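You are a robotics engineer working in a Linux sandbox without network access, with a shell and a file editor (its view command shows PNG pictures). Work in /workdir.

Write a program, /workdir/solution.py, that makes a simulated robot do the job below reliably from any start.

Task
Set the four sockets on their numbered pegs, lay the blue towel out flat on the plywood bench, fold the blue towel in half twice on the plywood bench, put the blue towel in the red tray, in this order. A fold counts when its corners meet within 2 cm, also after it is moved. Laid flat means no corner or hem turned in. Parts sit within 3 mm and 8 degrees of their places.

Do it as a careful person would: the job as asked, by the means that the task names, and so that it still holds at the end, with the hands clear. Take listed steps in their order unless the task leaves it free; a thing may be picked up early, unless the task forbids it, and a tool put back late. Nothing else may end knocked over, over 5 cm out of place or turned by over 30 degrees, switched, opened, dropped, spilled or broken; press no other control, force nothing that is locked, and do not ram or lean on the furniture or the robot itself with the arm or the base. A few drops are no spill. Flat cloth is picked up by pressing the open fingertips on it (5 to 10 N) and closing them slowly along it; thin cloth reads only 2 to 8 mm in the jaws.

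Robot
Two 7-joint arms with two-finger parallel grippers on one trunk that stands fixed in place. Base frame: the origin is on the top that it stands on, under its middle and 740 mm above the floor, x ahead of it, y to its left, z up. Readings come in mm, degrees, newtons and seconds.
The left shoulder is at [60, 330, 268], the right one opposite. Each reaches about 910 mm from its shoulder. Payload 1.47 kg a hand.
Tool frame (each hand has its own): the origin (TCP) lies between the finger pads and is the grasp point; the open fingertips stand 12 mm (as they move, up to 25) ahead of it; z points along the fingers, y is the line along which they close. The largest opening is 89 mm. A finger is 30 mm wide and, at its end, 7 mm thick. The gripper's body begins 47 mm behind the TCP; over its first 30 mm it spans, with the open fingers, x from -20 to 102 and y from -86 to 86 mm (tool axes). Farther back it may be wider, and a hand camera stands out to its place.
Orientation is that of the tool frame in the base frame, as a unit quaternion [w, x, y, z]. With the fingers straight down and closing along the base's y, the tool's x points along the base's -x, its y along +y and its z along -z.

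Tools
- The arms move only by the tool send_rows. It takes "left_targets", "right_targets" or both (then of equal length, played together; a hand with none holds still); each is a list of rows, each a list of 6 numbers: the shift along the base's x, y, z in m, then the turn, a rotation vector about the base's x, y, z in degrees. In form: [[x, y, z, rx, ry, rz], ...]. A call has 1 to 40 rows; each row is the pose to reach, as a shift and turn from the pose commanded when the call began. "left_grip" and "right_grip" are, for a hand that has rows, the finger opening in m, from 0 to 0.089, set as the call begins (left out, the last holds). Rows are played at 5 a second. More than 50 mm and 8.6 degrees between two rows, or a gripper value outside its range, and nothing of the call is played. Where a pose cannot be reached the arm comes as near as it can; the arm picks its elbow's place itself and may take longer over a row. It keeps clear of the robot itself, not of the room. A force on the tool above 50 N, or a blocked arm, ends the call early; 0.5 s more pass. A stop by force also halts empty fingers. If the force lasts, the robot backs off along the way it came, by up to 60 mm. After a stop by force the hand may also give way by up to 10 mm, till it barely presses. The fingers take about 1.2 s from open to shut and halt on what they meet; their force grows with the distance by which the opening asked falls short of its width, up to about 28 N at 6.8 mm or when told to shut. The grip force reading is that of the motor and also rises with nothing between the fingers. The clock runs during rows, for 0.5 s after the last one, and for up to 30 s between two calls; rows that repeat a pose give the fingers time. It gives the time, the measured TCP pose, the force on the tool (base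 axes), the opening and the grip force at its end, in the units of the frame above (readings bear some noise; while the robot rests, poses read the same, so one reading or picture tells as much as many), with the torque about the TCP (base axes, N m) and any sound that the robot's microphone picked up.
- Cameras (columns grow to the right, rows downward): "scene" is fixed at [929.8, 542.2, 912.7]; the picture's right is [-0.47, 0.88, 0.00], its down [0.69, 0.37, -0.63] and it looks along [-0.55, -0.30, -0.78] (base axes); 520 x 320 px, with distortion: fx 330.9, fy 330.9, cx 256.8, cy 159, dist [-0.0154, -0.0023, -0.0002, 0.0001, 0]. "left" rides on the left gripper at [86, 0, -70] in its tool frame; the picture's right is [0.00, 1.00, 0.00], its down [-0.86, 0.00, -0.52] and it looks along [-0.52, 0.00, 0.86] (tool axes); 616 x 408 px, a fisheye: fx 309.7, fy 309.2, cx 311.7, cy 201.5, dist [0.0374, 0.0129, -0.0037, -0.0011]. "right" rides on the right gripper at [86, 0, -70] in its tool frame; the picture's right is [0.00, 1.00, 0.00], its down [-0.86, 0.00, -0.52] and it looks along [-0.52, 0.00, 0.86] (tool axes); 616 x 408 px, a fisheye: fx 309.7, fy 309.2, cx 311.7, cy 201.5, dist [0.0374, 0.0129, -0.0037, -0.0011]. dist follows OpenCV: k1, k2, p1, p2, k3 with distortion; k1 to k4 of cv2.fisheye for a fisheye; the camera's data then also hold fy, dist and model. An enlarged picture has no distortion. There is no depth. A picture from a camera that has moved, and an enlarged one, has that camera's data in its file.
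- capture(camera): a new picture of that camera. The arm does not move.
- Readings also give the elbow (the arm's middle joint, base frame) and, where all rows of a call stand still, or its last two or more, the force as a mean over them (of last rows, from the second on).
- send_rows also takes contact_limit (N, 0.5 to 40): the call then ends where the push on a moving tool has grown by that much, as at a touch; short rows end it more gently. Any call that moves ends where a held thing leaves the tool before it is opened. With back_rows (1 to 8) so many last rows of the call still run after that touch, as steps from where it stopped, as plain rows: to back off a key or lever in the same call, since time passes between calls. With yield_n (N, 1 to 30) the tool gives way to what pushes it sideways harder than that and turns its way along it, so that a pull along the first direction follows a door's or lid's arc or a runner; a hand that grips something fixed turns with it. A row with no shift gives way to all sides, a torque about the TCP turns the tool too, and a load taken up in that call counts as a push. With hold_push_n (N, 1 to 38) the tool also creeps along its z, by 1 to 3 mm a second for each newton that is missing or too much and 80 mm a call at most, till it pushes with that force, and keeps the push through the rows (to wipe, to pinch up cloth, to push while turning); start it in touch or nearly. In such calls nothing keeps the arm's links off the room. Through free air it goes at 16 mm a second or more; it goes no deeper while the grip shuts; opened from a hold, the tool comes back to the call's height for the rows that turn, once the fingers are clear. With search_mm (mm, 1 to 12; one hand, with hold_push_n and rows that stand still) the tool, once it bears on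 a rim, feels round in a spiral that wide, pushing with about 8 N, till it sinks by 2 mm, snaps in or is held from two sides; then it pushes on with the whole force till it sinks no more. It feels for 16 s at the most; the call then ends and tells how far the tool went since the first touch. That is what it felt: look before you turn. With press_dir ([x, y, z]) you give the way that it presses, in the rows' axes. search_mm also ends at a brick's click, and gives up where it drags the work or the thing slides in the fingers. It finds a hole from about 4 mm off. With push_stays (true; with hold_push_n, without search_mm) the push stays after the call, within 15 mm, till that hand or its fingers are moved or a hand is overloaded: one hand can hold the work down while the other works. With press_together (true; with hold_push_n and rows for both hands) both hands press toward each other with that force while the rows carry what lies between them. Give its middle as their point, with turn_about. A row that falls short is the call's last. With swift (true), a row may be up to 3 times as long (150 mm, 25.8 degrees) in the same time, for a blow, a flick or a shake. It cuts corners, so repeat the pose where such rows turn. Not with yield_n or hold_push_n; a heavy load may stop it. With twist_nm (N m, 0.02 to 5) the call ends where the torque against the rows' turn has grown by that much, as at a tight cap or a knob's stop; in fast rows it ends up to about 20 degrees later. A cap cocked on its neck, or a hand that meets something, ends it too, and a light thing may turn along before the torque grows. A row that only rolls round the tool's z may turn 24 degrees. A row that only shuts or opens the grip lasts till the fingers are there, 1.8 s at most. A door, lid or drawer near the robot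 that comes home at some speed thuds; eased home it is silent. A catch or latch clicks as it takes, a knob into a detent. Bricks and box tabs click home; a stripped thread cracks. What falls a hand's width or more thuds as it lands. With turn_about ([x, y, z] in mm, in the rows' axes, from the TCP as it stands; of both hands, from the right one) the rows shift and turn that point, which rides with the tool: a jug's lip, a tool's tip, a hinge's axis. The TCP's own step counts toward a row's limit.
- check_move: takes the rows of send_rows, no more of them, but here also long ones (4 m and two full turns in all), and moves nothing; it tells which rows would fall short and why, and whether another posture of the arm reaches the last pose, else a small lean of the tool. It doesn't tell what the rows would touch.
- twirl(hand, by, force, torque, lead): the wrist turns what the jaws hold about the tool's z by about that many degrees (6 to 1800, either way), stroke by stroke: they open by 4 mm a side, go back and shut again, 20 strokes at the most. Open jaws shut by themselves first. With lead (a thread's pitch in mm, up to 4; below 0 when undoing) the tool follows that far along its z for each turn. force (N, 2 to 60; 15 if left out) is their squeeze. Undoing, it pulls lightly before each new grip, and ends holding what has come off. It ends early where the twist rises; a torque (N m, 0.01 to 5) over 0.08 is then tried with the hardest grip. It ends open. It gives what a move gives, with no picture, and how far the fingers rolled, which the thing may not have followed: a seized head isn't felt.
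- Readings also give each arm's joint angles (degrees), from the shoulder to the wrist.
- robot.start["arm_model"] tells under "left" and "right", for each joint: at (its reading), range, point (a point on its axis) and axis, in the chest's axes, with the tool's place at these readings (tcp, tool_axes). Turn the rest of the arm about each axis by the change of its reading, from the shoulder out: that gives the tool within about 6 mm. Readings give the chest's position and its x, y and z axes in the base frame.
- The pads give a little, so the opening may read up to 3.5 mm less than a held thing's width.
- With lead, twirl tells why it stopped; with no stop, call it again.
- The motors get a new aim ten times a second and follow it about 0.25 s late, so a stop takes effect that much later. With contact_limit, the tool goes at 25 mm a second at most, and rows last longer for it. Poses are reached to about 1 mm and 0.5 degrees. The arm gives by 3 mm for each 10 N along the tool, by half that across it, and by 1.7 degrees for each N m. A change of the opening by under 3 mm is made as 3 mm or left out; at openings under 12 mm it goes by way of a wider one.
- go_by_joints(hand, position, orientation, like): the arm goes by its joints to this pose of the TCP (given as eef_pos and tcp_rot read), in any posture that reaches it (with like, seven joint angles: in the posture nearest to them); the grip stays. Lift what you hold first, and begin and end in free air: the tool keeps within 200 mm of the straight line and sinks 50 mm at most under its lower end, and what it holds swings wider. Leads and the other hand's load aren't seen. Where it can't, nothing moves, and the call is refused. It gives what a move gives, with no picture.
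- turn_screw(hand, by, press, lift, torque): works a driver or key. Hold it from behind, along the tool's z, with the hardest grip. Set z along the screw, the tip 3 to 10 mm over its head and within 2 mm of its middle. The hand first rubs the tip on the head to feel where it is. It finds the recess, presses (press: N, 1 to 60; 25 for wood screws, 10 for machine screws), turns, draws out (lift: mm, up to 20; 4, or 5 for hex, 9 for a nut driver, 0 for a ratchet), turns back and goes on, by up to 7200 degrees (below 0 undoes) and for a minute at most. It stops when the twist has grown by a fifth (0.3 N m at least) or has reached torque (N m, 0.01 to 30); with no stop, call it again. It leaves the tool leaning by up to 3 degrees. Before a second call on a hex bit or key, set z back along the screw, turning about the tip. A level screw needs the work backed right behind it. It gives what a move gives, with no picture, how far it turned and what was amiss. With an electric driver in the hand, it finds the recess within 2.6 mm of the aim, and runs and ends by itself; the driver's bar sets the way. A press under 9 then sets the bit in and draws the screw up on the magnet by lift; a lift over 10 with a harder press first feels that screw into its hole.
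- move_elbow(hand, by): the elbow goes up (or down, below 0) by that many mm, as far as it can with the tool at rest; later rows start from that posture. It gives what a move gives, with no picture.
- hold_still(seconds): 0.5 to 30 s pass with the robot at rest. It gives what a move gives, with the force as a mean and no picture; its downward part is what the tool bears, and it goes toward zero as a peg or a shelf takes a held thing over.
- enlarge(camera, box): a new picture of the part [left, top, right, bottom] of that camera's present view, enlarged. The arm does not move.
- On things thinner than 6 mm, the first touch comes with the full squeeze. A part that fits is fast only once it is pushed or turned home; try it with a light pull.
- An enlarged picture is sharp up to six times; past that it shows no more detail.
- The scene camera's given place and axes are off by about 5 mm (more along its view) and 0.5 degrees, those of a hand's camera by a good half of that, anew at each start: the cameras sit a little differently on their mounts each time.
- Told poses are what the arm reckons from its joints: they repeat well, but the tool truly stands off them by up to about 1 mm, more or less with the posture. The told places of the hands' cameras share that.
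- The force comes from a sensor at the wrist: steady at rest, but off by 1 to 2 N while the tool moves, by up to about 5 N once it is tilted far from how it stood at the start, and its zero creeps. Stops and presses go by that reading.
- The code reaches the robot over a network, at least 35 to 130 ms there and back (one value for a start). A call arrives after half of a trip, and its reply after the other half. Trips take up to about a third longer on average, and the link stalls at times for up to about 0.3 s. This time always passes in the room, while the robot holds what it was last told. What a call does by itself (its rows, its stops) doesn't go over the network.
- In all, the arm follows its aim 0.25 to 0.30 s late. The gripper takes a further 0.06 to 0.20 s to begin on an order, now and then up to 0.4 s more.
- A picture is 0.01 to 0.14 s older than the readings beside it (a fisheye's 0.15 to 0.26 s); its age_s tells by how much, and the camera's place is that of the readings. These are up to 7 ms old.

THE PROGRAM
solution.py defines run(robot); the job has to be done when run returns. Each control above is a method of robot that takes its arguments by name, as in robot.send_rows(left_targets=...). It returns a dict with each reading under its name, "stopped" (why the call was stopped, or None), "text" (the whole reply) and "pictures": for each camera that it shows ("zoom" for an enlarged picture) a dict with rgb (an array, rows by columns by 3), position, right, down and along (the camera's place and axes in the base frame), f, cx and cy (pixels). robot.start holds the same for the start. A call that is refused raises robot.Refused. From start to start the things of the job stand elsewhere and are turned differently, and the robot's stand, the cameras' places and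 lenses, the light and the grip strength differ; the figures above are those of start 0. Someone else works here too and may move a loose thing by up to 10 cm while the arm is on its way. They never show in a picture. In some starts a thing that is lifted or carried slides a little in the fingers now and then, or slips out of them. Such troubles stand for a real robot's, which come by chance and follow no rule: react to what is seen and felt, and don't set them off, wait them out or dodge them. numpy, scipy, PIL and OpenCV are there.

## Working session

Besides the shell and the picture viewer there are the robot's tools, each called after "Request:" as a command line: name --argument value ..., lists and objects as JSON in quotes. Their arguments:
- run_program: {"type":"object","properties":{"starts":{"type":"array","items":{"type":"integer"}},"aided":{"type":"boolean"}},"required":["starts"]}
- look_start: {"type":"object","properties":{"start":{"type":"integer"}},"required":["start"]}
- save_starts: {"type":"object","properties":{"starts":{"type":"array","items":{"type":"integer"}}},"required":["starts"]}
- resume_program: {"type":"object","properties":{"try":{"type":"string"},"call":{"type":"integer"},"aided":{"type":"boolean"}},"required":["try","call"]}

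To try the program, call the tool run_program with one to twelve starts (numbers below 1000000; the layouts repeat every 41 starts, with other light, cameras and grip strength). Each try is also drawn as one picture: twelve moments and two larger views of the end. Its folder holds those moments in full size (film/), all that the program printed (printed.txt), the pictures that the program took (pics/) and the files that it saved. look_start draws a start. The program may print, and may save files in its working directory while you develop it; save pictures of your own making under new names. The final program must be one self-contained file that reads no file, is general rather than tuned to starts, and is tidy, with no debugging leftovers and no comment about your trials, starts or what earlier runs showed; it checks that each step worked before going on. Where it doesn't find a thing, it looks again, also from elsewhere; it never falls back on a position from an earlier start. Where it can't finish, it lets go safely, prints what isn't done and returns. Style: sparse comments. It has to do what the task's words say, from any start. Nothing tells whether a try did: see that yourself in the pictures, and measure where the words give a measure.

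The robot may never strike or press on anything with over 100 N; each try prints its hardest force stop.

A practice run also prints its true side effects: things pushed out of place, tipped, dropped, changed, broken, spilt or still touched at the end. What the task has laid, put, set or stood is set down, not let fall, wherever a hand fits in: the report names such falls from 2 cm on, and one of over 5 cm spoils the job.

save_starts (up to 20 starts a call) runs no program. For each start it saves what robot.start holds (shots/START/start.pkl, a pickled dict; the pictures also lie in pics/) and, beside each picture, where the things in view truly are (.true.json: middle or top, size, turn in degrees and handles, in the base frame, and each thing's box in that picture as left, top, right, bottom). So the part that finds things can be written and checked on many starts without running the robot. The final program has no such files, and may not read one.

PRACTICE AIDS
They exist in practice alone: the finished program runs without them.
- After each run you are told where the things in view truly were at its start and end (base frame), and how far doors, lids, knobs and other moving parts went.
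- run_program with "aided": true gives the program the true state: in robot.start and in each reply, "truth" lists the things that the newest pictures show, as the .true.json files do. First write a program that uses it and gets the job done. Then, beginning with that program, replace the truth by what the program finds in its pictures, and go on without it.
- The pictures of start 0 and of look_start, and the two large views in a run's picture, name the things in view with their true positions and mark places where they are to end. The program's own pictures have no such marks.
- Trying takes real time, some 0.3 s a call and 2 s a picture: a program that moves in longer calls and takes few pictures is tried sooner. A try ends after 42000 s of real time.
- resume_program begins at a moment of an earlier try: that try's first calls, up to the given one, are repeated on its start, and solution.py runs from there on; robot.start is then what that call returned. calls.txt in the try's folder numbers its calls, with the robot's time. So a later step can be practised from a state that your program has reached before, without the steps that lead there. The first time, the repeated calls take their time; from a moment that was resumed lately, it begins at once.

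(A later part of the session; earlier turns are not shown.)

```bash
cd /workdir; cat src/towel.py | head -c 29000
```

```text
HOVER, LOW, HIGH = 150.0, 280.0, 860.0
HELD, LAYER = 1.25, 1.1
# Turning a half over: angle, share of the way, height. Kept low, so that the fold only rolls on and no slack is left.
TURN = ((35, 0.05, 35), (70, 0.15, 60), (105, 0.32, 75), (135, 0.52, 72), (160, 0.75, 50), (180, 1, 12))
PINCH, PLUCK, STROKE, PUSH = 36.0, 50.0, 55.0, 80.0
INSET, JUT, DIAGONAL = 14.0, 28.0, heading((SHORT, LONG))


def on_tips(xy, z, yaw, lean=(0.0, 0.0)):
    """The pose that has the shut fingertips at this place."""
    p = pose(xy, z, yaw, lean)
    p[:3] += swing(p[4:]).apply(24 * UP)
    return p


def on_lower_tip(xy, z, opening, yaw, lean):
    p = pose(xy, z, yaw, lean)
    rot = tool_rot(p)
    p[:3] += rot.apply([0, np.sign(rot.apply([0, 1, 0])[2]) * opening / 2, -fingertip(opening)])
    return p


def tips_of(p):
    return p[:3] - swing(p[4:]).apply(24 * UP)


def shifted(p, by):
    return p + np.r_[by, 0, 0, 0, 0]


def turned(v, angle):
    return toward(angle) @ [v, across(v)]


def beside(point, yaw, lean, back):
    """Camera down, the fingers toward this point from where yaw heads."""
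    return pose(point[:2] + back * toward(yaw), point[2], yaw, -lean * toward(yaw))


class Spot:
    """A place to take hold, the heading along which the jaws close there, and that in which the cloth runs off.

    From a closer view, update tells where the place has got to."""

    def __init__(self, xy, closing, inward=0.0, update=None, opening=PINCH, corner=False, stroke=0):
        self.xy, self.closing, self.inward = xy, closing, inward
        self.update, self.opening, self.corner, self.stroke = update, opening, corner, stroke
        self.caught = corner and update is None

    @classmethod
    def on_corner(cls, sheet, tip, inset=38, opening=PINCH, stroke=0):
        xy = tip.xy + inset * tip.inward
        return cls(xy, heading(tip.inward), heading(tip.inward), lambda seen: xy + sheet.slide(seen, xy), opening, True, stroke)

    @classmethod
    def mid_hem(cls, sheet, ends, opposite):
        inward = unit((opposite - ends).sum(0))
        xy = sheet.nearest(ends.mean(0)) + INSET * inward
        return cls(xy, heading(inward) + 90, heading(inward), lambda seen: xy + sheet.slide(seen, xy, *ends))

    @classmethod
    def anywhere(cls, xy, closing):
        def update(seen):
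            if seen.depth(xy) < 8:
                raise Trouble("the towel does not lie as expected")
            return xy

        return cls(xy, closing, closing, update, PLUCK)


class Bite:
    """A hold by the faces on what juts out over the bench's edge; the lower fingertip gets as near to its aim as it can."""

    def __init__(self, aim, edge, inward, opening, yaw, lean):
        self.opening, self.attitude = opening, (yaw, lean)
        low = 13 - opening * toward(np.linalg.norm(lean))[1]
        p = on_lower_tip(aim, low, opening, yaw, lean)
        points = p[:3] + tool_rot(p).apply(hand_points(opening))
        self.short = ((points[points[:, 2] < 6, :2] - edge) @ inward).max() + 4
        self.tip = aim - max(0, self.short + 3) * inward
        # The finger comes in close to the bench and rises outward, along the arc of the drooping cloth.
        arc = aim - self.short * inward - self.tip
        self.way = [on_lower_tip(self.tip - back * unit(lean) + share * arc, z, opening, yaw, lean) for back, share, z in (
            (60, 1, 70), (60, 1, low), (0, 1, low), (0, 1, 0.75 * low), (0, 0.3, 0.45 * low), (0, 0, 0.15 * low), (0, 0, 4))]

    def closed_to(self, opening):
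        return on_lower_tip(self.tip, 5, opening, *self.attitude)


class Packet:
    """The twice folded towel: its middle, and the ways along its hem and its side from where the four corners meet."""

    def __init__(self, middle, hem, side):
        self.middle, self.axes = middle, np.array([hem, side])
        self.corner = middle - [SHORT / 4, LONG / 4] @ self.axes
        self.sense = np.sign(across(hem) @ side)

    def way(self, slant):
        return toward(slant) @ self.axes

    def moved(self, middle, turn):
        return Packet(middle, *(turned(v, turn) for v in self.axes))

    def cover(self):
        return self.middle + Grid((0, 0), (SHORT / 4, LONG / 4), SHORT / 8).points()[..., :2] @ self.axes


class Landing:
    """Where the middle of a held line ends, its heading and its way of travel.

    The descent tells how far back and how high it goes till then; beyond is the room that the hands need after it."""

    def __init__(self, end, angle, n, descent, beyond=0):
        self.end, self.angle, self.n, self.descent, self.beyond = end, angle, n, descent, beyond

    def stations(self, span):
        return [(self.end - back * self.n, self.angle, span, z) for back, z in self.descent]


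class Overhang(Landing):
    """The doubled towel, drawn in over the bench's edge so that no corner hooks under, till one pair of corners juts out.

    There a hand can take both layers by their faces. The other, the keeper, still holds that end of the fold."""

    def __init__(self, edge, inward, skew, keeper):
        n, hang = toward(heading(inward) - skew), LONG / 2 - 12
        self.edge, self.inward, self.skew, self.sense = edge, inward, skew, np.sign(skew)
        self.keeper, self.out = keeper, -self.sense * across(n)
        self.near = edge - (41 + abs(skew) / 6) * inward
        self.far = self.near - SHORT * self.out
        start, angle = hang + 115, 90 + wrap(heading(self.out) + (-90 if keeper == "left" else 90))
        super().__init__((self.near + self.far) / 2 + (hang - 3) * n, angle, n,
                         [(start, hang + 22), (start, hang - 65), (160, 95), (65, 70), (0, 8)])
        self.holds = [self.end + s * (SHORT / 2 - INSET) * self.out for s in (1, -1)]

    def stations(self, span):
        """It sets out less askew, so that all corners hang beyond the edge."""
        stations, turn = super().stations(span), 1.2 * (self.skew - 20 * self.sense)
        shift = span / 2 * (self.out - toward(heading(self.out) + turn))
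        return [(middle + shift, angle + turn, span, z) for middle, angle, _, z in stations[:2]] + stations[2:]

    def keeping(self, yaw, tilt):
        """The keeper's way when this half is turned over."""
        a, b = self.holds[0], self.holds[1]
        return [on_tips(a + share * (b - a), z, yaw - self.sense * angle, -tilt * toward(angle)[1] * self.n) for angle, share, z in TURN]

    def taking(self, arms):
        """For each way of the other hand: cost, bite and way over."""
        for lean, slant, camera in itertools.product((58, 45), (10, -10, 30), (0, 180)):
            yaw = arms.easy_yaw(other(self.keeper), self.near, heading(self.n) + camera)
            attitudes = [(yaw + self.sense * (angle - 90) * (1 - slant / 90),
                          lean * turned(self.n, self.sense * slant * toward(angle)[1])) for angle, *_ in ((0,), *TURN)]
            bite = Bite(self.near + 19 * self.n - 15 * self.out, self.edge, self.inward, 88, *attitudes[0])
            if bite.short < 4:
                way = [(self.holds[1] - self.holds[0]) @ self.n - 2, (self.far + self.near - 2 * bite.tip) @ self.out + 9]
                over = [on_tips(bite.tip + share * np.dot(way, [self.n, self.out]), max(z, 19), *attitude)
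                        for (_, share, z), attitude in zip(TURN, attitudes[1:])]
                yield (58 - lean) / 8 + abs(slant - 10) / 15 + max(0, bite.short + 10) / 2, bite, over


class ClothHands:
    """Pinching, hanging and laying, with the choice of where."""

    def __init__(self, worker):
        self.worker, self.arms, self.eyes, self.bench = worker, worker.arms, worker.eyes, worker.bench
        self.holding = {}
        self.spoilt = []

    def map_room(self, tray):
        def inside(mask):
            return (ndimage.distance_transform_edt(mask) - ndimage.distance_transform_edt(~mask)) * bench.grid.step

        bench = self.bench
        xy = bench.grid.points()[..., :2]
        bench.relief = np.maximum(WALL_TOP * ndimage.binary_dilation(bench.wall), RIM_TOP * (abs(tray.gap(xy) + 2) < 9))
        free = ~bench.wall & (tray.gap(xy) > 0) & (bench.rail.gap(xy) > 0) & (np.linalg.norm(xy, axis=2) > 55)
        for hand in HANDS:
            free &= np.linalg.norm(xy - self.arms.shoulder[hand][:2], axis=2) > 68
        self.room, self.clear, self.void = inside(free & bench.top), inside(free), inside(free & ~bench.top)
        cells = xy[::4, ::4][self.room[::4, ::4] > 10]
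        self.cells = cells[self.awkward("left", cells) + self.awkward("right", cells) < 40]
        self.centre = self.cells[np.argmin(self.cramped(self.cells, 250) / 20 + self.awkward_pair(
            self.cells + [0, 230], self.cells - [0, 230]))]
        self.spot = self.cells[np.argmin(self.cramped(self.cells, 220) + (((self.cells - [300, 0]) / 14) ** 2).sum(1))]

    def cramped(self, xy, margin):
        return (np.maximum(0, margin - self.bench.lookup(self.room, xy)) / 10) ** 2

    def hemmed_in(self, xy, margin):
        """As cramped, but beyond the bench's edge there is room."""
        return (np.maximum(0, margin - self.bench.lookup(self.clear, xy)) / 10) ** 2

    def awkward(self, hand, xy):
        """A quick guess at the strain of working at these places."""
        own, apart = (np.linalg.norm(xy - self.arms.shoulder[h][:2], axis=-1) for h in (hand, other(hand)))
        return ((np.maximum(0, 300 - own) / 45) ** 2 + (np.maximum(0, own - 540) / 55) ** 2
                + (np.maximum(0, 300 - apart) / 30) ** 2 + (np.maximum(0, 130 - xy[..., 0]) / 30) ** 2)

    def awkward_pair(self, a, b):
        sine = (a - b)[..., 1] / np.linalg.norm(a - b, axis=-1)
        return np.minimum(self.awkward("left", a) + self.awkward("right", b) + 2 * (1 - sine) ** 4,
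                          self.awkward("left", b) + self.awkward("right", a) + 2 * (1 + sine) ** 4)

    def aloft(self, hand, xy, z, yaw, tilt=(0.0, 0.0)):
        """The fingertips at this place, leaning no more than the arm's length demands."""
        out = self.arms.outward(hand, xy)
        sense = 1 if self.arms.stretch(hand, on_tips(xy, z, yaw)) > 400 else -1
        for lean in range(0, 64, 3):
            p = on_tips(xy, max(z, 7 + lean / 4), yaw, sense * lean * out + tilt)
            if min(190, 125 + z) < self.arms.stretch(hand, p) < 610:
                break
        return p

    def toil(self, hand, p, opening=PINCH):
        """The strain of a pose; without bound where the hand would touch something other than the bench."""
        points = p[:3] + tool_rot(p).apply(hand_points(opening))
        height = self.bench.height(points[:, :2], margin=6, cloth=0)
        return math.inf if ((height > 0) & (points[:, 2] < height + 5)).any() else self.arms.strain(hand, p)

    def worst(self, hand, poses):
        return max(self.toil(hand, p) for p in poses)

    def pinches(self, hand, spot):
        """Cost and pose of each way for this hand to take hold there, or to stroke outward from there."""
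        options = []
        for turn, pitch in itertools.product((0, -180, 180), (0, -12, -24, 12, 24)):
            yaw = self.arms.easy_yaw(hand, spot.xy, spot.closing + 90, 180) + turn
            p = on_tips(spot.xy + np.sign(pitch) * 8 * toward(yaw), abs(pitch) / 4, yaw, pitch * toward(yaw))
            cost = max(self.toil(hand, shifted(p, -out * toward(spot.inward)), spot.opening) for out in {0, spot.stroke})
            cost += abs(pitch) / (4 if spot.opening > PLUCK else 15) + 5 * sum(dist(p, old) < 14 for old in self.spoilt)
            options.append((cost, p))
        return cheapest(options)

    def singles(self, hands, spot, cost=0.0):
        return [(cost + more, {hand: (p, spot)}) for hand in hands for more, p in self.pinches(hand, spot)]

    def pairings(self, left, right):
        crossing = 2 * (1 - unit(left.xy - right.xy)[1]) ** 4
        for (cost, p), (more, q) in itertools.product(self.pinches("left", left), self.pinches("right", right)):
            gap = min(hand_gap(p, q), hand_gap(on_tips(left.xy, 0, p[3]), on_tips(right.xy, 0, q[3])))
            if gap > 16 and crossing < 8.5:
                yield cost + more + crossing + (max(0, 45 - gap) / 16) ** 2, {"left": (p, left), "right": (q, right)}

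    def pairs(self, a, b):
        return [*self.pairings(a, b), *self.pairings(b, a)]

    def hover(self, p):
        return raised(p, HOVER - p[2])

    def approach(self, grips):
        """Brings the hands, one after the other, over their pinches if the way down is open."""
        arms = self.arms
        for order in itertools.permutations(grips):
            ways = {hand: [arms.aim[hand]] for hand in grips}
            for hand in order:
                for p in arms.way(hand, self.hover(grips[hand][0]), TRAVEL):
                    for h in grips:
                        ways[h].append(p if h == hand else ways[h][-1])
            if arms.possible({h: ways[h] + [grips[h][0]] for h in grips}):
                for hand in order:
                    p, spot = grips[hand]
                    arms.move(hand, *arms.way(hand, self.hover(p), TRAVEL), grip=spot.opening)
                return True
        return False

    def reach(self, options):
        """Approaches the cheapest option that works; each is a cost and, hand by hand, a pose and its spot."""
        for (_, grips), afresh in itertools.product(cheapest(options, 12), (False, True)):
            for hand in HANDS:
                if hand not in self.holding and (afresh or hand not in grips or self.arms.astray(hand)):
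                    self.worker.park(hand)
            if self.approach(grips):
                return grips
        raise Trouble("the towel is out of reach")

    def glance(self, hand):
        return Sheet(self.bench, [self.eyes.look(hand)], self.arms.aim[hand], half=300, step=1.0)

    def corrected(self, grips):
        return {hand: shifted(p, spot.update(self.glance(hand)) - spot.xy) for hand, (p, spot) in grips.items()}

    def take(self, options):
        """Both hands look before either touches, and they close together, so that neither pulls the other's place away."""
        grips = self.reach(options)
        self.spoilt += [p for p, _ in grips.values()]
        poses = self.corrected(grips)
        self.arms.follow({hand: [self.hover(p), raised(p, 30)] for hand, p in poses.items()})
        for hand, (_, spot) in grips.items():
            self.holding[hand] = spot
            if spot.opening == PLUCK and self.pluck(hand, poses[hand]):
                del poses[hand]
        self.pinch(poses)
        if min(map(self.arms.width, grips)) < HELD:
            raise Trouble("the pinch is empty")
        del self.spoilt[-len(grips):]
        return grips

    def touch(self, hand, p):
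        halt = self.arms.attempt({hand: [raised(p, -5)]}, contact_limit=4)
        if not halt or "reach" in halt:
            raise Trouble("the fingers met nothing")

    def pluck(self, hand, p):
        """Takes a fold that stands up. Tells whether there was one."""
        self.arms.move(hand, raised(p, 22))
        self.arms.grip(hand, 0)
        return self.arms.width(hand) > HELD

    def pinch(self, poses):
        """Where layers may lie on each other, a light press takes only the top one."""
        arms, layered = self.arms, any(self.holding[hand].opening == PLUCK for hand in poses)
        for opening, press in zip((PINCH, PINCH + 8), (3, 7) if layered else (7, 10)):
            if not poses:
                break
            for hand, p in poses.items():
                arms.move(hand, raised(p, 16), grip=opening)
                self.touch(hand, p)
            for width, rows in ((opening, 3), (6, 2)):
                arms.grip(list(poses), width, rows=rows, hold_push_n=press, press_dir=[0, 0, -1])
            # Under the full press the jaws may leave out their last step with its squeeze.
            arms.send({hand: [raised(arms.aim[hand], 1.8)] for hand in poses}, {hand: 0 for hand in poses})
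            poses = {hand: p for hand, p in poses.items() if arms.width(hand) < HELD}

    def stroke(self, options, pull):
        """At one corner or two, the inner finger pins the cloth while the outer one wipes over the tip. Then both pull outward."""
        def outward(by, deeper):
            return {hand: [shifted(arms.aim[hand], -by * toward(spot.inward)) - np.r_[swing(p[4:]).apply(deeper * UP), 0, 0, 0]]
                    for hand, (p, spot) in grips.items()}

        arms, grips = self.arms, self.reach(options)
        opening, = {spot.opening for _, spot in grips.values()}
        poses = {hand: raised(p, fingertip(opening) - 24) for hand, p in self.corrected(grips).items()}
        arms.follow({hand: [raised(p, 18)] for hand, p in poses.items()})
        for hand, p in poses.items():
            self.touch(hand, p)
        arms.send(outward(0, 1.8))
        for wider in (8, 8, 7, 7):
            opening += wider
            arms.send(outward(wider / 2, fingertip(opening - wider) - fingertip(opening)), dict.fromkeys(grips, opening))
        arms.attempt(outward(pull, 0), speed=25)
        arms.attempt(outward(0, -70))

    def slide(self, spot, goal, turn):
        """Presses the open fingertips on the packet, whose layers then move as one."""
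        def way(p):
            return [pose(turned(p[:2] - spot.xy, s * turn) + spot.xy + s * (goal - spot.xy), p[2], p[3] + s * turn,
                         turned(p[4:], s * turn)) for s in (0.25, 0.5, 0.75, 1)]

        arms = self.arms
        (hand, (p, _)), = self.reach((cost + self.worst(hand, way(p)), {hand: (p, spot)})
                                     for hand in HANDS for cost, p in self.pinches(hand, spot)).items()
        by = spot.update(self.glance(hand)) - spot.xy
        p, spot.xy = raised(shifted(p, by), fingertip(PUSH) - 24), spot.xy + by
        arms.move(hand, raised(p, 22))
        self.touch(hand, p)
        arms.attempt({hand: way(arms.aim[hand])}, speed=70, hold_push_n=4, press_dir=[0, 0, -1])
        arms.withdraw(hand, 80)

    def line(self):
        """Middle, heading and length of the line from the right fingertips to the left."""
        a, b = (tips_of(self.arms.aim[hand])[:2] for hand in HANDS)
        return (a + b) / 2, 90 + wrap(heading(a - b) - 90), dist(a, b)

    def abreast(self, stations, turns):
        """Way points of both hands; a station is a line's middle, heading, length and height."""
        return {hand: [self.aloft(hand, middle + self.worker.side(hand) * span / 2 * toward(angle), z, angle + turns[hand])
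                       for middle, angle, span, z in stations] for hand in HANDS}

    def turns(self):
        return {hand: self.arms.aim[hand][3] - self.line()[1] for hand in HANDS}

    def hoist(self, z, longest):
        """Lifts what both hands hold and pulls it taut."""
        arms, turns = self.arms, self.turns()
        middle, angle, span = self.line()
        for share in (0, 0.3, 0.6, 1):
            stations = [(middle + share * u ** 2 * (self.centre - middle), angle, span - 4, u * z) for u in (1 / 3, 2 / 3, 1)]
            taut = self.abreast([(stations[-1][0], angle, longest, z)], turns)
            ways = self.abreast(stations, turns)
            if arms.possible({hand: ways[hand] + taut[hand] for hand in HANDS}):
                break
        else:
            raise Trouble("the towel cannot be lifted there")
        arms.follow(ways, speed=130)
        for hand in HANDS:
            arms.lift_elbow(hand)
        self.tauten(longest)

    def tauten(self, longest):
        arms, (middle, angle, _) = self.arms, self.line()
        taut = self.abreast([(middle, angle, longest, tips_of(arms.aim["left"])[2])], self.turns())

        def tension():
            return (arms.force("right") - arms.force("left"))[:2] @ toward(angle) / 2

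        slack = tension()
        for _ in range(4):
            if not arms.attempt(taut, contact_limit=2.2) or tension() > slack + 1.3:
                break
        self.check_hold()
        return self.line()[2]

    def check_hold(self):
        if min(self.arms.width(hand) for hand in self.holding) < 1:
            raise Trouble("the towel slipped")

    def descent(self, hang, drag, last, dipping):
        """How far short of its end and how high the held edge goes while a hanging sheet is laid."""
        start = hang + drag + 45
        if dipping:
            return [(start, hang + 22), (start, hang - 70), (170, 115), (65, 70), (0, last)]
        taut = [(hang * u ** 2 + drag * (0.6 * u ** 3 + 0.4 * u), hang * u) for u in (0.85, 0.65, 0.45, 0.25)]
        return [(start, hang + 22), *taut, (0, last)]

    def lay_places(self, shape, full_drag, sides, onward, last):
        """Where to lay a hanging sheet, best drawn in over the bench's edge; shape is its outline along and behind the held line."""
        cover = np.linspace(np.linspace(shape[0], shape[1], 5), np.linspace(shape[3], shape[2], 5), 6).reshape(-1, 2)
        hang, span = cover[:, 1].max(), self.line()[2]
        for angle, side, drag in itertools.product(range(0, 181, 10), sides, (full_drag, 5)):
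            e = toward(angle)
            n = side * across(e)

            def place(s, t):
                return self.cells + s * e - t * n

            cost = np.max([self.cramped(place(s, t), 40) + 3 * self.hemmed_in(place(s, t), 25)
                           + self.hemmed_in(place(s, t + drag), 10) / 3 for s, t in cover], 0)
            cost[cost > 70] = math.inf
            for back, weight in ((0, 1), (hang + drag + 45, 0.15)):
                cost += weight * (self.awkward("left", place(span / 2, back)) + self.awkward("right", place(-span / 2, back)))
            dipping = np.min([self.bench.lookup(self.void, place(s, hang + drag + 45)) for s, _ in shape], 0) > 35
            cost += 2 * (1 - e[1]) ** 4 + onward(place) + (full_drag - drag) / 20 - 5 * dipping
            for _ in range(2):
                best = int(np.argmin(cost))
                yield cost[best], Landing(self.cells[best], angle, n, self.descent(hang, drag, last, dipping[best]), 35)
                cost = cost + 99 * (np.linalg.norm(self.cells - self.cells[best], axis=1) < 35)

    def lay(self, places):
        """Draws what hangs between the hands down on the bench, at the cheapest of these landings that works."""
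        arms, turns = self.arms, self.turns()
        middle, angle, span = self.line()
        options = []
        for cost, place in cheapest(places, 50):
            down = place.stations(span - 3)
            over = [(middle + s * (down[0][0] - middle), angle + s * (down[0][1] - angle), *down[0][2:]) for s in (0.25, 0.5, 0.75, 1)]
            over, down = self.abreast(over, turns), self.abreast(down, turns)
            cost += sum(self.worst(hand, way + [shifted(way[-1], place.beyond * place.n)]) for hand, way in down.items())
            options.append((cost + abs(place.angle - angle) / 60, place, over, down))
        for _, place, over, down in cheapest(options):
            if arms.possible({hand: [*over[hand], shifted(way[0], -20 * place.n), *way] for hand, way in down.items()}):
                arms.follow(over, speed=140)
                arms.wait(0.5)
                self.check_hold()
                arms.follow(down, speed=110)
                return place
        raise Trouble("there is no room for the towel")

    def release(self, hands, aside=(0, 0)):
        hands = list(hands)
        for hand in hands:
            del self.holding[hand]
        self.arms.grip(hands, 30)
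        self.arms.attempt({hand: [raised(shifted(self.arms.aim[hand], aside), z) for z in (3, 100)] for hand in hands})

    def unpinch(self, n):
        """Lands the two held corners tip outward, draws them taut and opens the pinches while pressing."""
        arms, line = self.arms, toward(self.line()[1])

        def moved(*steps):
            return {hand: [raised(shifted(arms.aim[hand], out * self.worker.side(hand) * line + on * n), up)
                           for out, on, up in steps] for hand in HANDS}

        arms.follow(moved((-10, -3, -13), (-17, -5, -21), (-3, 13, -21)), speed=60)
        for hand in HANDS:
            arms.attempt({hand: [raised(arms.aim[hand], -12)]}, contact_limit=4)
        self.holding = {}
        arms.send(moved(*[(0, 0, -2.4)] * 4), {hand: 40 for hand in HANDS})
        arms.attempt(moved((14, 14, 0)), speed=60)
        arms.attempt(moved((0, 0, 100)))

    def bite(self, hand, bite, layers):
        """The lower finger stays in place while the jaws shut."""
        arms = self.arms
        arms.move(hand, *bite.way[:2], grip=bite.opening)
        if not arms.attempt({hand: bite.way[2:]}, contact_limit=6):
            for opening in np.arange(0, bite.opening, 22)[::-1]:
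                arms.send({hand: [bite.closed_to(opening)]}, {hand: opening})
        if not LAYER * (layers - 0.6) < arms.width(hand) < 20:
            arms.grip(hand, 40)
            arms.attempt({hand: [shifted(arms.aim[hand], -60 * unit(bite.attitude[1])), bite.way[0]]})
            raise Trouble("the corners were missed")
        self.holding[hand] = Spot(bite.tip, 0)

    def slip_out(self, hand):
        """Lets go of a bite and draws the fingers off it."""
        arms, p = self.arms, self.arms.aim[hand]
        del self.holding[hand]
        p = on_lower_tip(tips_of(p), max(20, tips_of(p)[2]), 12, p[3], p[4:])
        arms.send({hand: [p]}, {hand: 12})
        arms.move(hand, raised(shifted(p, -50 * unit(p[4:])), 12), speed=60)
        arms.withdraw(hand, HOVER)

    def turn_over(self, place):
        """Takes the jutting corners from below and above, and with both hands turns their half over onto the other."""
        arms, keeper, hand = self.arms, place.keeper, other(place.keeper)
        options = cheapest((cost + self.worst(hand, bite.way + over), bite, over) for cost, bite, over in place.taking(arms))
        for (_, bite, over), tilt in itertools.product(options, (35, 15, 0)):
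            keeping = place.keeping(arms.aim[keeper][3], tilt)
            if arms.possible({hand: bite.way + over, keeper: [arms.aim[keeper]] * len(bite.way) + keeping}):
                break
        else:
            raise Trouble("the corners are out of reach")
        self.bite(hand, bite, 2)
        arms.follow({hand: over, keeper: keeping}, speed=100)
        self.check_hold()
        self.release([keeper])  # First, since the side between the hands is taut and springs toward the one that holds.
        self.slip_out(hand)

    def carryings(self, hand, packet, bite, tray):
        """Cost, goal, way up and way down for each way to hang the packet by its corners and draw it down into the tray."""
        arms, (yaw, lean), hold = self.arms, bite.attitude, packet.axes @ (bite.tip - packet.corner)
        slant, hang = heading(packet.axes @ lean), dist(hold, (SHORT / 2, LONG / 2))

        def stance(packet, back, z, yaw, lean):
            """The higher the hand, the more nearly plumb is the packet's diagonal."""
            share, askew = np.clip((z - 30) / (hang - 30), 0, 1), DIAGONAL - slant
            xy = packet.corner + hold @ packet.axes + back * packet.way(DIAGONAL)
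            return self.aloft(hand, xy, z, yaw + share * packet.sense * askew,
                              (1 - share) * lean * packet.way(slant) + share * askew * packet.way(DIAGONAL - 90))

        up = [stance(packet, share * hang, z, yaw, np.linalg.norm(lean)) for share, z in ((0.05, 85), (0.3, 185), (0.8, hang + 60))]
        # Drawn in over the rim, the lowest corner cannot turn under.
        descent = (hang + 80, hang + 60), (hang + 80, hang), (hang + 55, hang - 65), (hang - 50, hang - 95), (70, 80), (0, 28)
        for side, sense, lean in itertools.product((toward(tray.yaw), -toward(tray.yaw)), (1, -1), (50, 38)):
            axes = sense * across(side), side
            goal = Packet(tray.middle + 16 * toward(slant) @ axes, *axes)
            last = arms.easy_yaw(hand, tray.middle, heading(packet.axes @ toward(yaw) @ axes))
            down = [stance(goal, back, z, last, lean) for back, z in descent]
            cost = self.worst(hand, [down[0], down[-1]]) / 2 + min(30, self.worst(hand, down)) / 5 + abs(last - yaw) / 60
            # It hangs hollow toward its underside, and lands true only with that side up.
            yield cost + dist(down[-1][4:], 50 * goal.way(slant)) / 3 + 100 * (goal.sense == packet.sense), goal, up, down

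    def way_round(self, hand, goal):
        """The hand's lean turns with it."""
        p = self.arms.aim[hand]
        a, b, turn = tips_of(p), tips_of(goal), goal[3] - p[3]
        return [on_tips(a + s * (b - a), b[2], p[3] + s * turn, turned((1 - s) * p[4:] + s * turned(goal[4:], -turn), s * turn))
                for s in np.linspace(0, 1, 7)[1:]]

    def dangle(self, hand, z=HIGH, turn=0):
        """Lets the towel hang from level fingers, high over the open bench."""
        way = turn - 80 * self.worker.side(hand)
        return on_tips(self.spot, z, way, 95 * toward(way))

    def f
```

```bash
cd /workdir; python3 - <<'E'
s=open('src/towel.py').read()
print(s[s.index('    def dangle'):])
E
cat src/main.py; cat ed.py; cat t.sh mk.sh; cat exp/light.py
```

```text
    def dangle(self, hand, z=HIGH, turn=0):
        """Lets the towel hang from level fingers, high over the open bench."""
        way = turn - 80 * self.worker.side(hand)
        return on_tips(self.spot, z, way, 95 * toward(way))

    def find_tail(self, hand, tip):
        """Goes round the hanging towel's lower end, camera down. Gives nothing if that is out of view."""
        arms, views = self.arms, []
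        yaws = self.worker.side(hand) * np.array([97, 67, 37]) - np.clip(tip[1], -40, 40) / 5
        for yaw in yaws[::1 if abs(arms.aim[hand][3]) > 55 else -1]:
            arms.attempt({hand: [beside(tip - 28 * UP, yaw, 60, 160)]}, grips={hand: OPEN})
            sights = low_points(self.eyes.look(hand), tip[:2])
            if sights:
                views.append(sights)
                tail = Tail(views, tip)
                tip = np.clip(tail.tip, at(self.spot - 130, LOW), at(self.spot + 130, LOW + 170))
            elif not views:
                break
        return tail if len(views) > 1 and dist(tail.tip, tip) < 1 else None

    def close_on(self, hand, tail, opening):
        """Comes up from below, the pads as nearly along the corner's plane as may be. Tells whether it holds."""
        arms, options = self.arms, []
        for yaw in self.worker.side(hand) * np.arange(20, 101, 5):
            way = [beside(tail.hold - 45 * UP, yaw, 85, 130), beside(tail.hold - 45 * UP, yaw, 108, 60), beside(tail.hold, yaw, 108, 5)]
            askew = abs(wrap(yaw - tail.plane, 180))
            if askew < 33 and dist(beside(tail.hold, yaw, 0, 377)[:2], arms.shoulder[hand][:2]) > 250:
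                options.append((askew ** 2 + (abs(yaw) - 55) ** 2 / 5, way))
        for _, way in cheapest(options):
            if arms.possible({hand: way}):
                arms.move(hand, *way[:2], grip=opening)
                arms.move(hand, way[2], speed=90)
                arms.grip(hand, 0)
                if arms.width(hand) > HELD:
                    self.holding[hand] = Spot(tail.hold, 0, corner=True)
                    return True
                arms.move(hand, way[0], grip=OPEN)
                break
        return False

    def catch(self, hand, opening):
        """Hangs the towel up and takes its lowest corner flat between the other hand's pads, which leaves no crease."""
        arms, free = self.arms, other(hand)
        heights = iter((HIGH, 760, 660, HIGH) if self.holding[hand].corner else (670, 590, 760, 510, HIGH))
        z, turns, tip = next(heights), [0], at(self.spot, LOW + 50)
        if arms.astray(free) or dist(arms.aim[free][:2], self.spot) < 150 or arms.aim[free][2] < 280:
            self.worker.park(free)
        if arms.aim[hand][2] < 200:
            arms.move(hand, arms.here(hand, z=200))
        for _ in range(9):
            if len(turns) > 1 or dist(arms.aim[hand], self.dangle(hand, z, turns[0])) > 1:
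                arms.move(hand, *(self.dangle(hand, z, turn) for turn in turns), speed=200)
                arms.wait(1)
            self.check_hold()
            tail, turn = self.find_tail(free, tip), turns[-1]
            if not tail:
                z, turns, tip = next(heights, None), [turn], at(self.spot, LOW + 50)
                arms.attempt({free: [beside(tip, 60 * self.worker.side(free), 60, 220)]})
                if z is None:
                    break
            elif tail.doubt < 3.5 and self.close_on(free, tail, opening):
                return
            else:
                askew = 55 * self.worker.side(free) - tail.plane
                more = min((t - turn for t in range(-45, 46, 5) if abs(t - turn) > 18), key=lambda t: abs(wrap(askew - t, 180)))
                turns = np.linspace(turn, turn + more, 5)
                tip = at(self.spot, 0) + Rotation.from_euler("z", more, degrees=True).apply(tail.tip - at(self.spot, 0))
        self.let_go()
        raise Trouble("no corner was caught")

    def level(self, upper):
        """Brings both holds side by side, fingers down, by turning the line between them. Tells how long that was."""
        arms, lower, side = self.arms, other(upper), self.worker.side(upper)
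        length = dist(arms.aim[upper][:3], arms.aim[lower][:3])
        radius = max(85, 0.4 * length)
        half = radius * toward(90 * side)
        arms.follow({upper: [pose(self.spot + 0.8 * half, 340 + radius, 0, 45 * toward(-50 * side)), pose(self.spot + half, 340, 90 * side)],
                     lower: [beside(at(self.spot - 0.7 * half, 340), -75 * side, 55, 0), pose(self.spot - half, 340, -90 * side)]}, speed=200)
        self.check_hold()
        return length

    def keep_one(self):
        """After a mishap: lets go with all but one hand that is worth going on with, and names it."""
        arms = self.arms
        aloft = [hand for hand, spot in self.holding.items() if arms.width(hand) > 1 and (arms.pos(hand)[2] > 90 or spot.caught)]
        for hand in [hand for hand in self.holding if hand not in aloft[:1]]:
            self.release([hand])
        return aloft[0] if aloft else None

    def let_go(self):
        """Puts down whatever is still held, in the open."""
        arms, hand = self.arms, self.keep_one()
        if hand and arms.pos(hand)[2] > 90:
            way = unit(self.centre - arms.shoulder[other(hand)][:2])
            arms.attempt({hand: [self.aloft(hand, self.centre + t * way, z, arms.azimuth(hand, self.centre))
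                                 for t, z in ((-60, 520), (70, 40))]}, speed=200)
        if hand:
            self.release([hand])
        for hand in HANDS:
            arms.withdraw(hand, HOVER)

def run(robot):
    worker = Worker(robot)
    steps = [("setting the sockets on their pegs", SocketSetter(worker).set_all),
             ("laying out, folding and stowing the towel", TowelFolder(worker).do_all)]
    try:
        while steps:
            steps[0][1]()
            del steps[0]
    except Trouble as trouble:
        print(f"Not done: {'; '.join(name for name, _ in steps)} ({trouble}).")
    for hand in HANDS:
        with contextlib.suppress(Trouble):
            worker.park(hand)
T, F, C = "src/towel.py", "src/folder.py", "src/cloth.py"
def sub(path, old, new, n=1):
    s = open(path).read()
    assert s.count(old) >= 1, (path, old[:60])
    open(path, "w").write(s.replace(old, new, n))
def cut(path, start, end, new=""):
    s = open(path).read(); i = s.index(start); j = s.index(end, i + 1) if end else len(s)
    open(path, "w").write(s[:i] + new + s[j:])
#!/bin/bash
cd /workdir; ./b.sh src/cloth.py src/towel.py src/folder.py src/dbg.py src/dbg2.py "$@"
cd /workdir/tmp && python3 -c "import sys; sys.path.insert(0, '/workdir'); import solution" && echo built
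#!/bin/bash
# usage: mk.sh file...  (concatenate into solution.py)
cd /workdir
: > solution.py
for f in "$@"; do cat $f >> solution.py; printf '\n\n' >> solution.py; done
python3 -m py_compile solution.py
def snap(*a, **k): pass
trace(TowelFolder, "well_folded", "find_edge", args=False)
_sa = SocketSetter.set_all
def _sa2(self):
    _sa(self); log(f"[{self.arms.now['t']} #{_n[0]}] STEP sockets done")
SocketSetter.set_all = _sa2
_da = TowelFolder.do_all
def _da2(self):
    try: _da(self); log("STEP DONE")
    except Trouble as e: log("TROUBLE end", e); raise
TowelFolder.do_all = _da2
_run = run
def run(robot):
    _run(robot); log("END", _A[0].now["t"])
```

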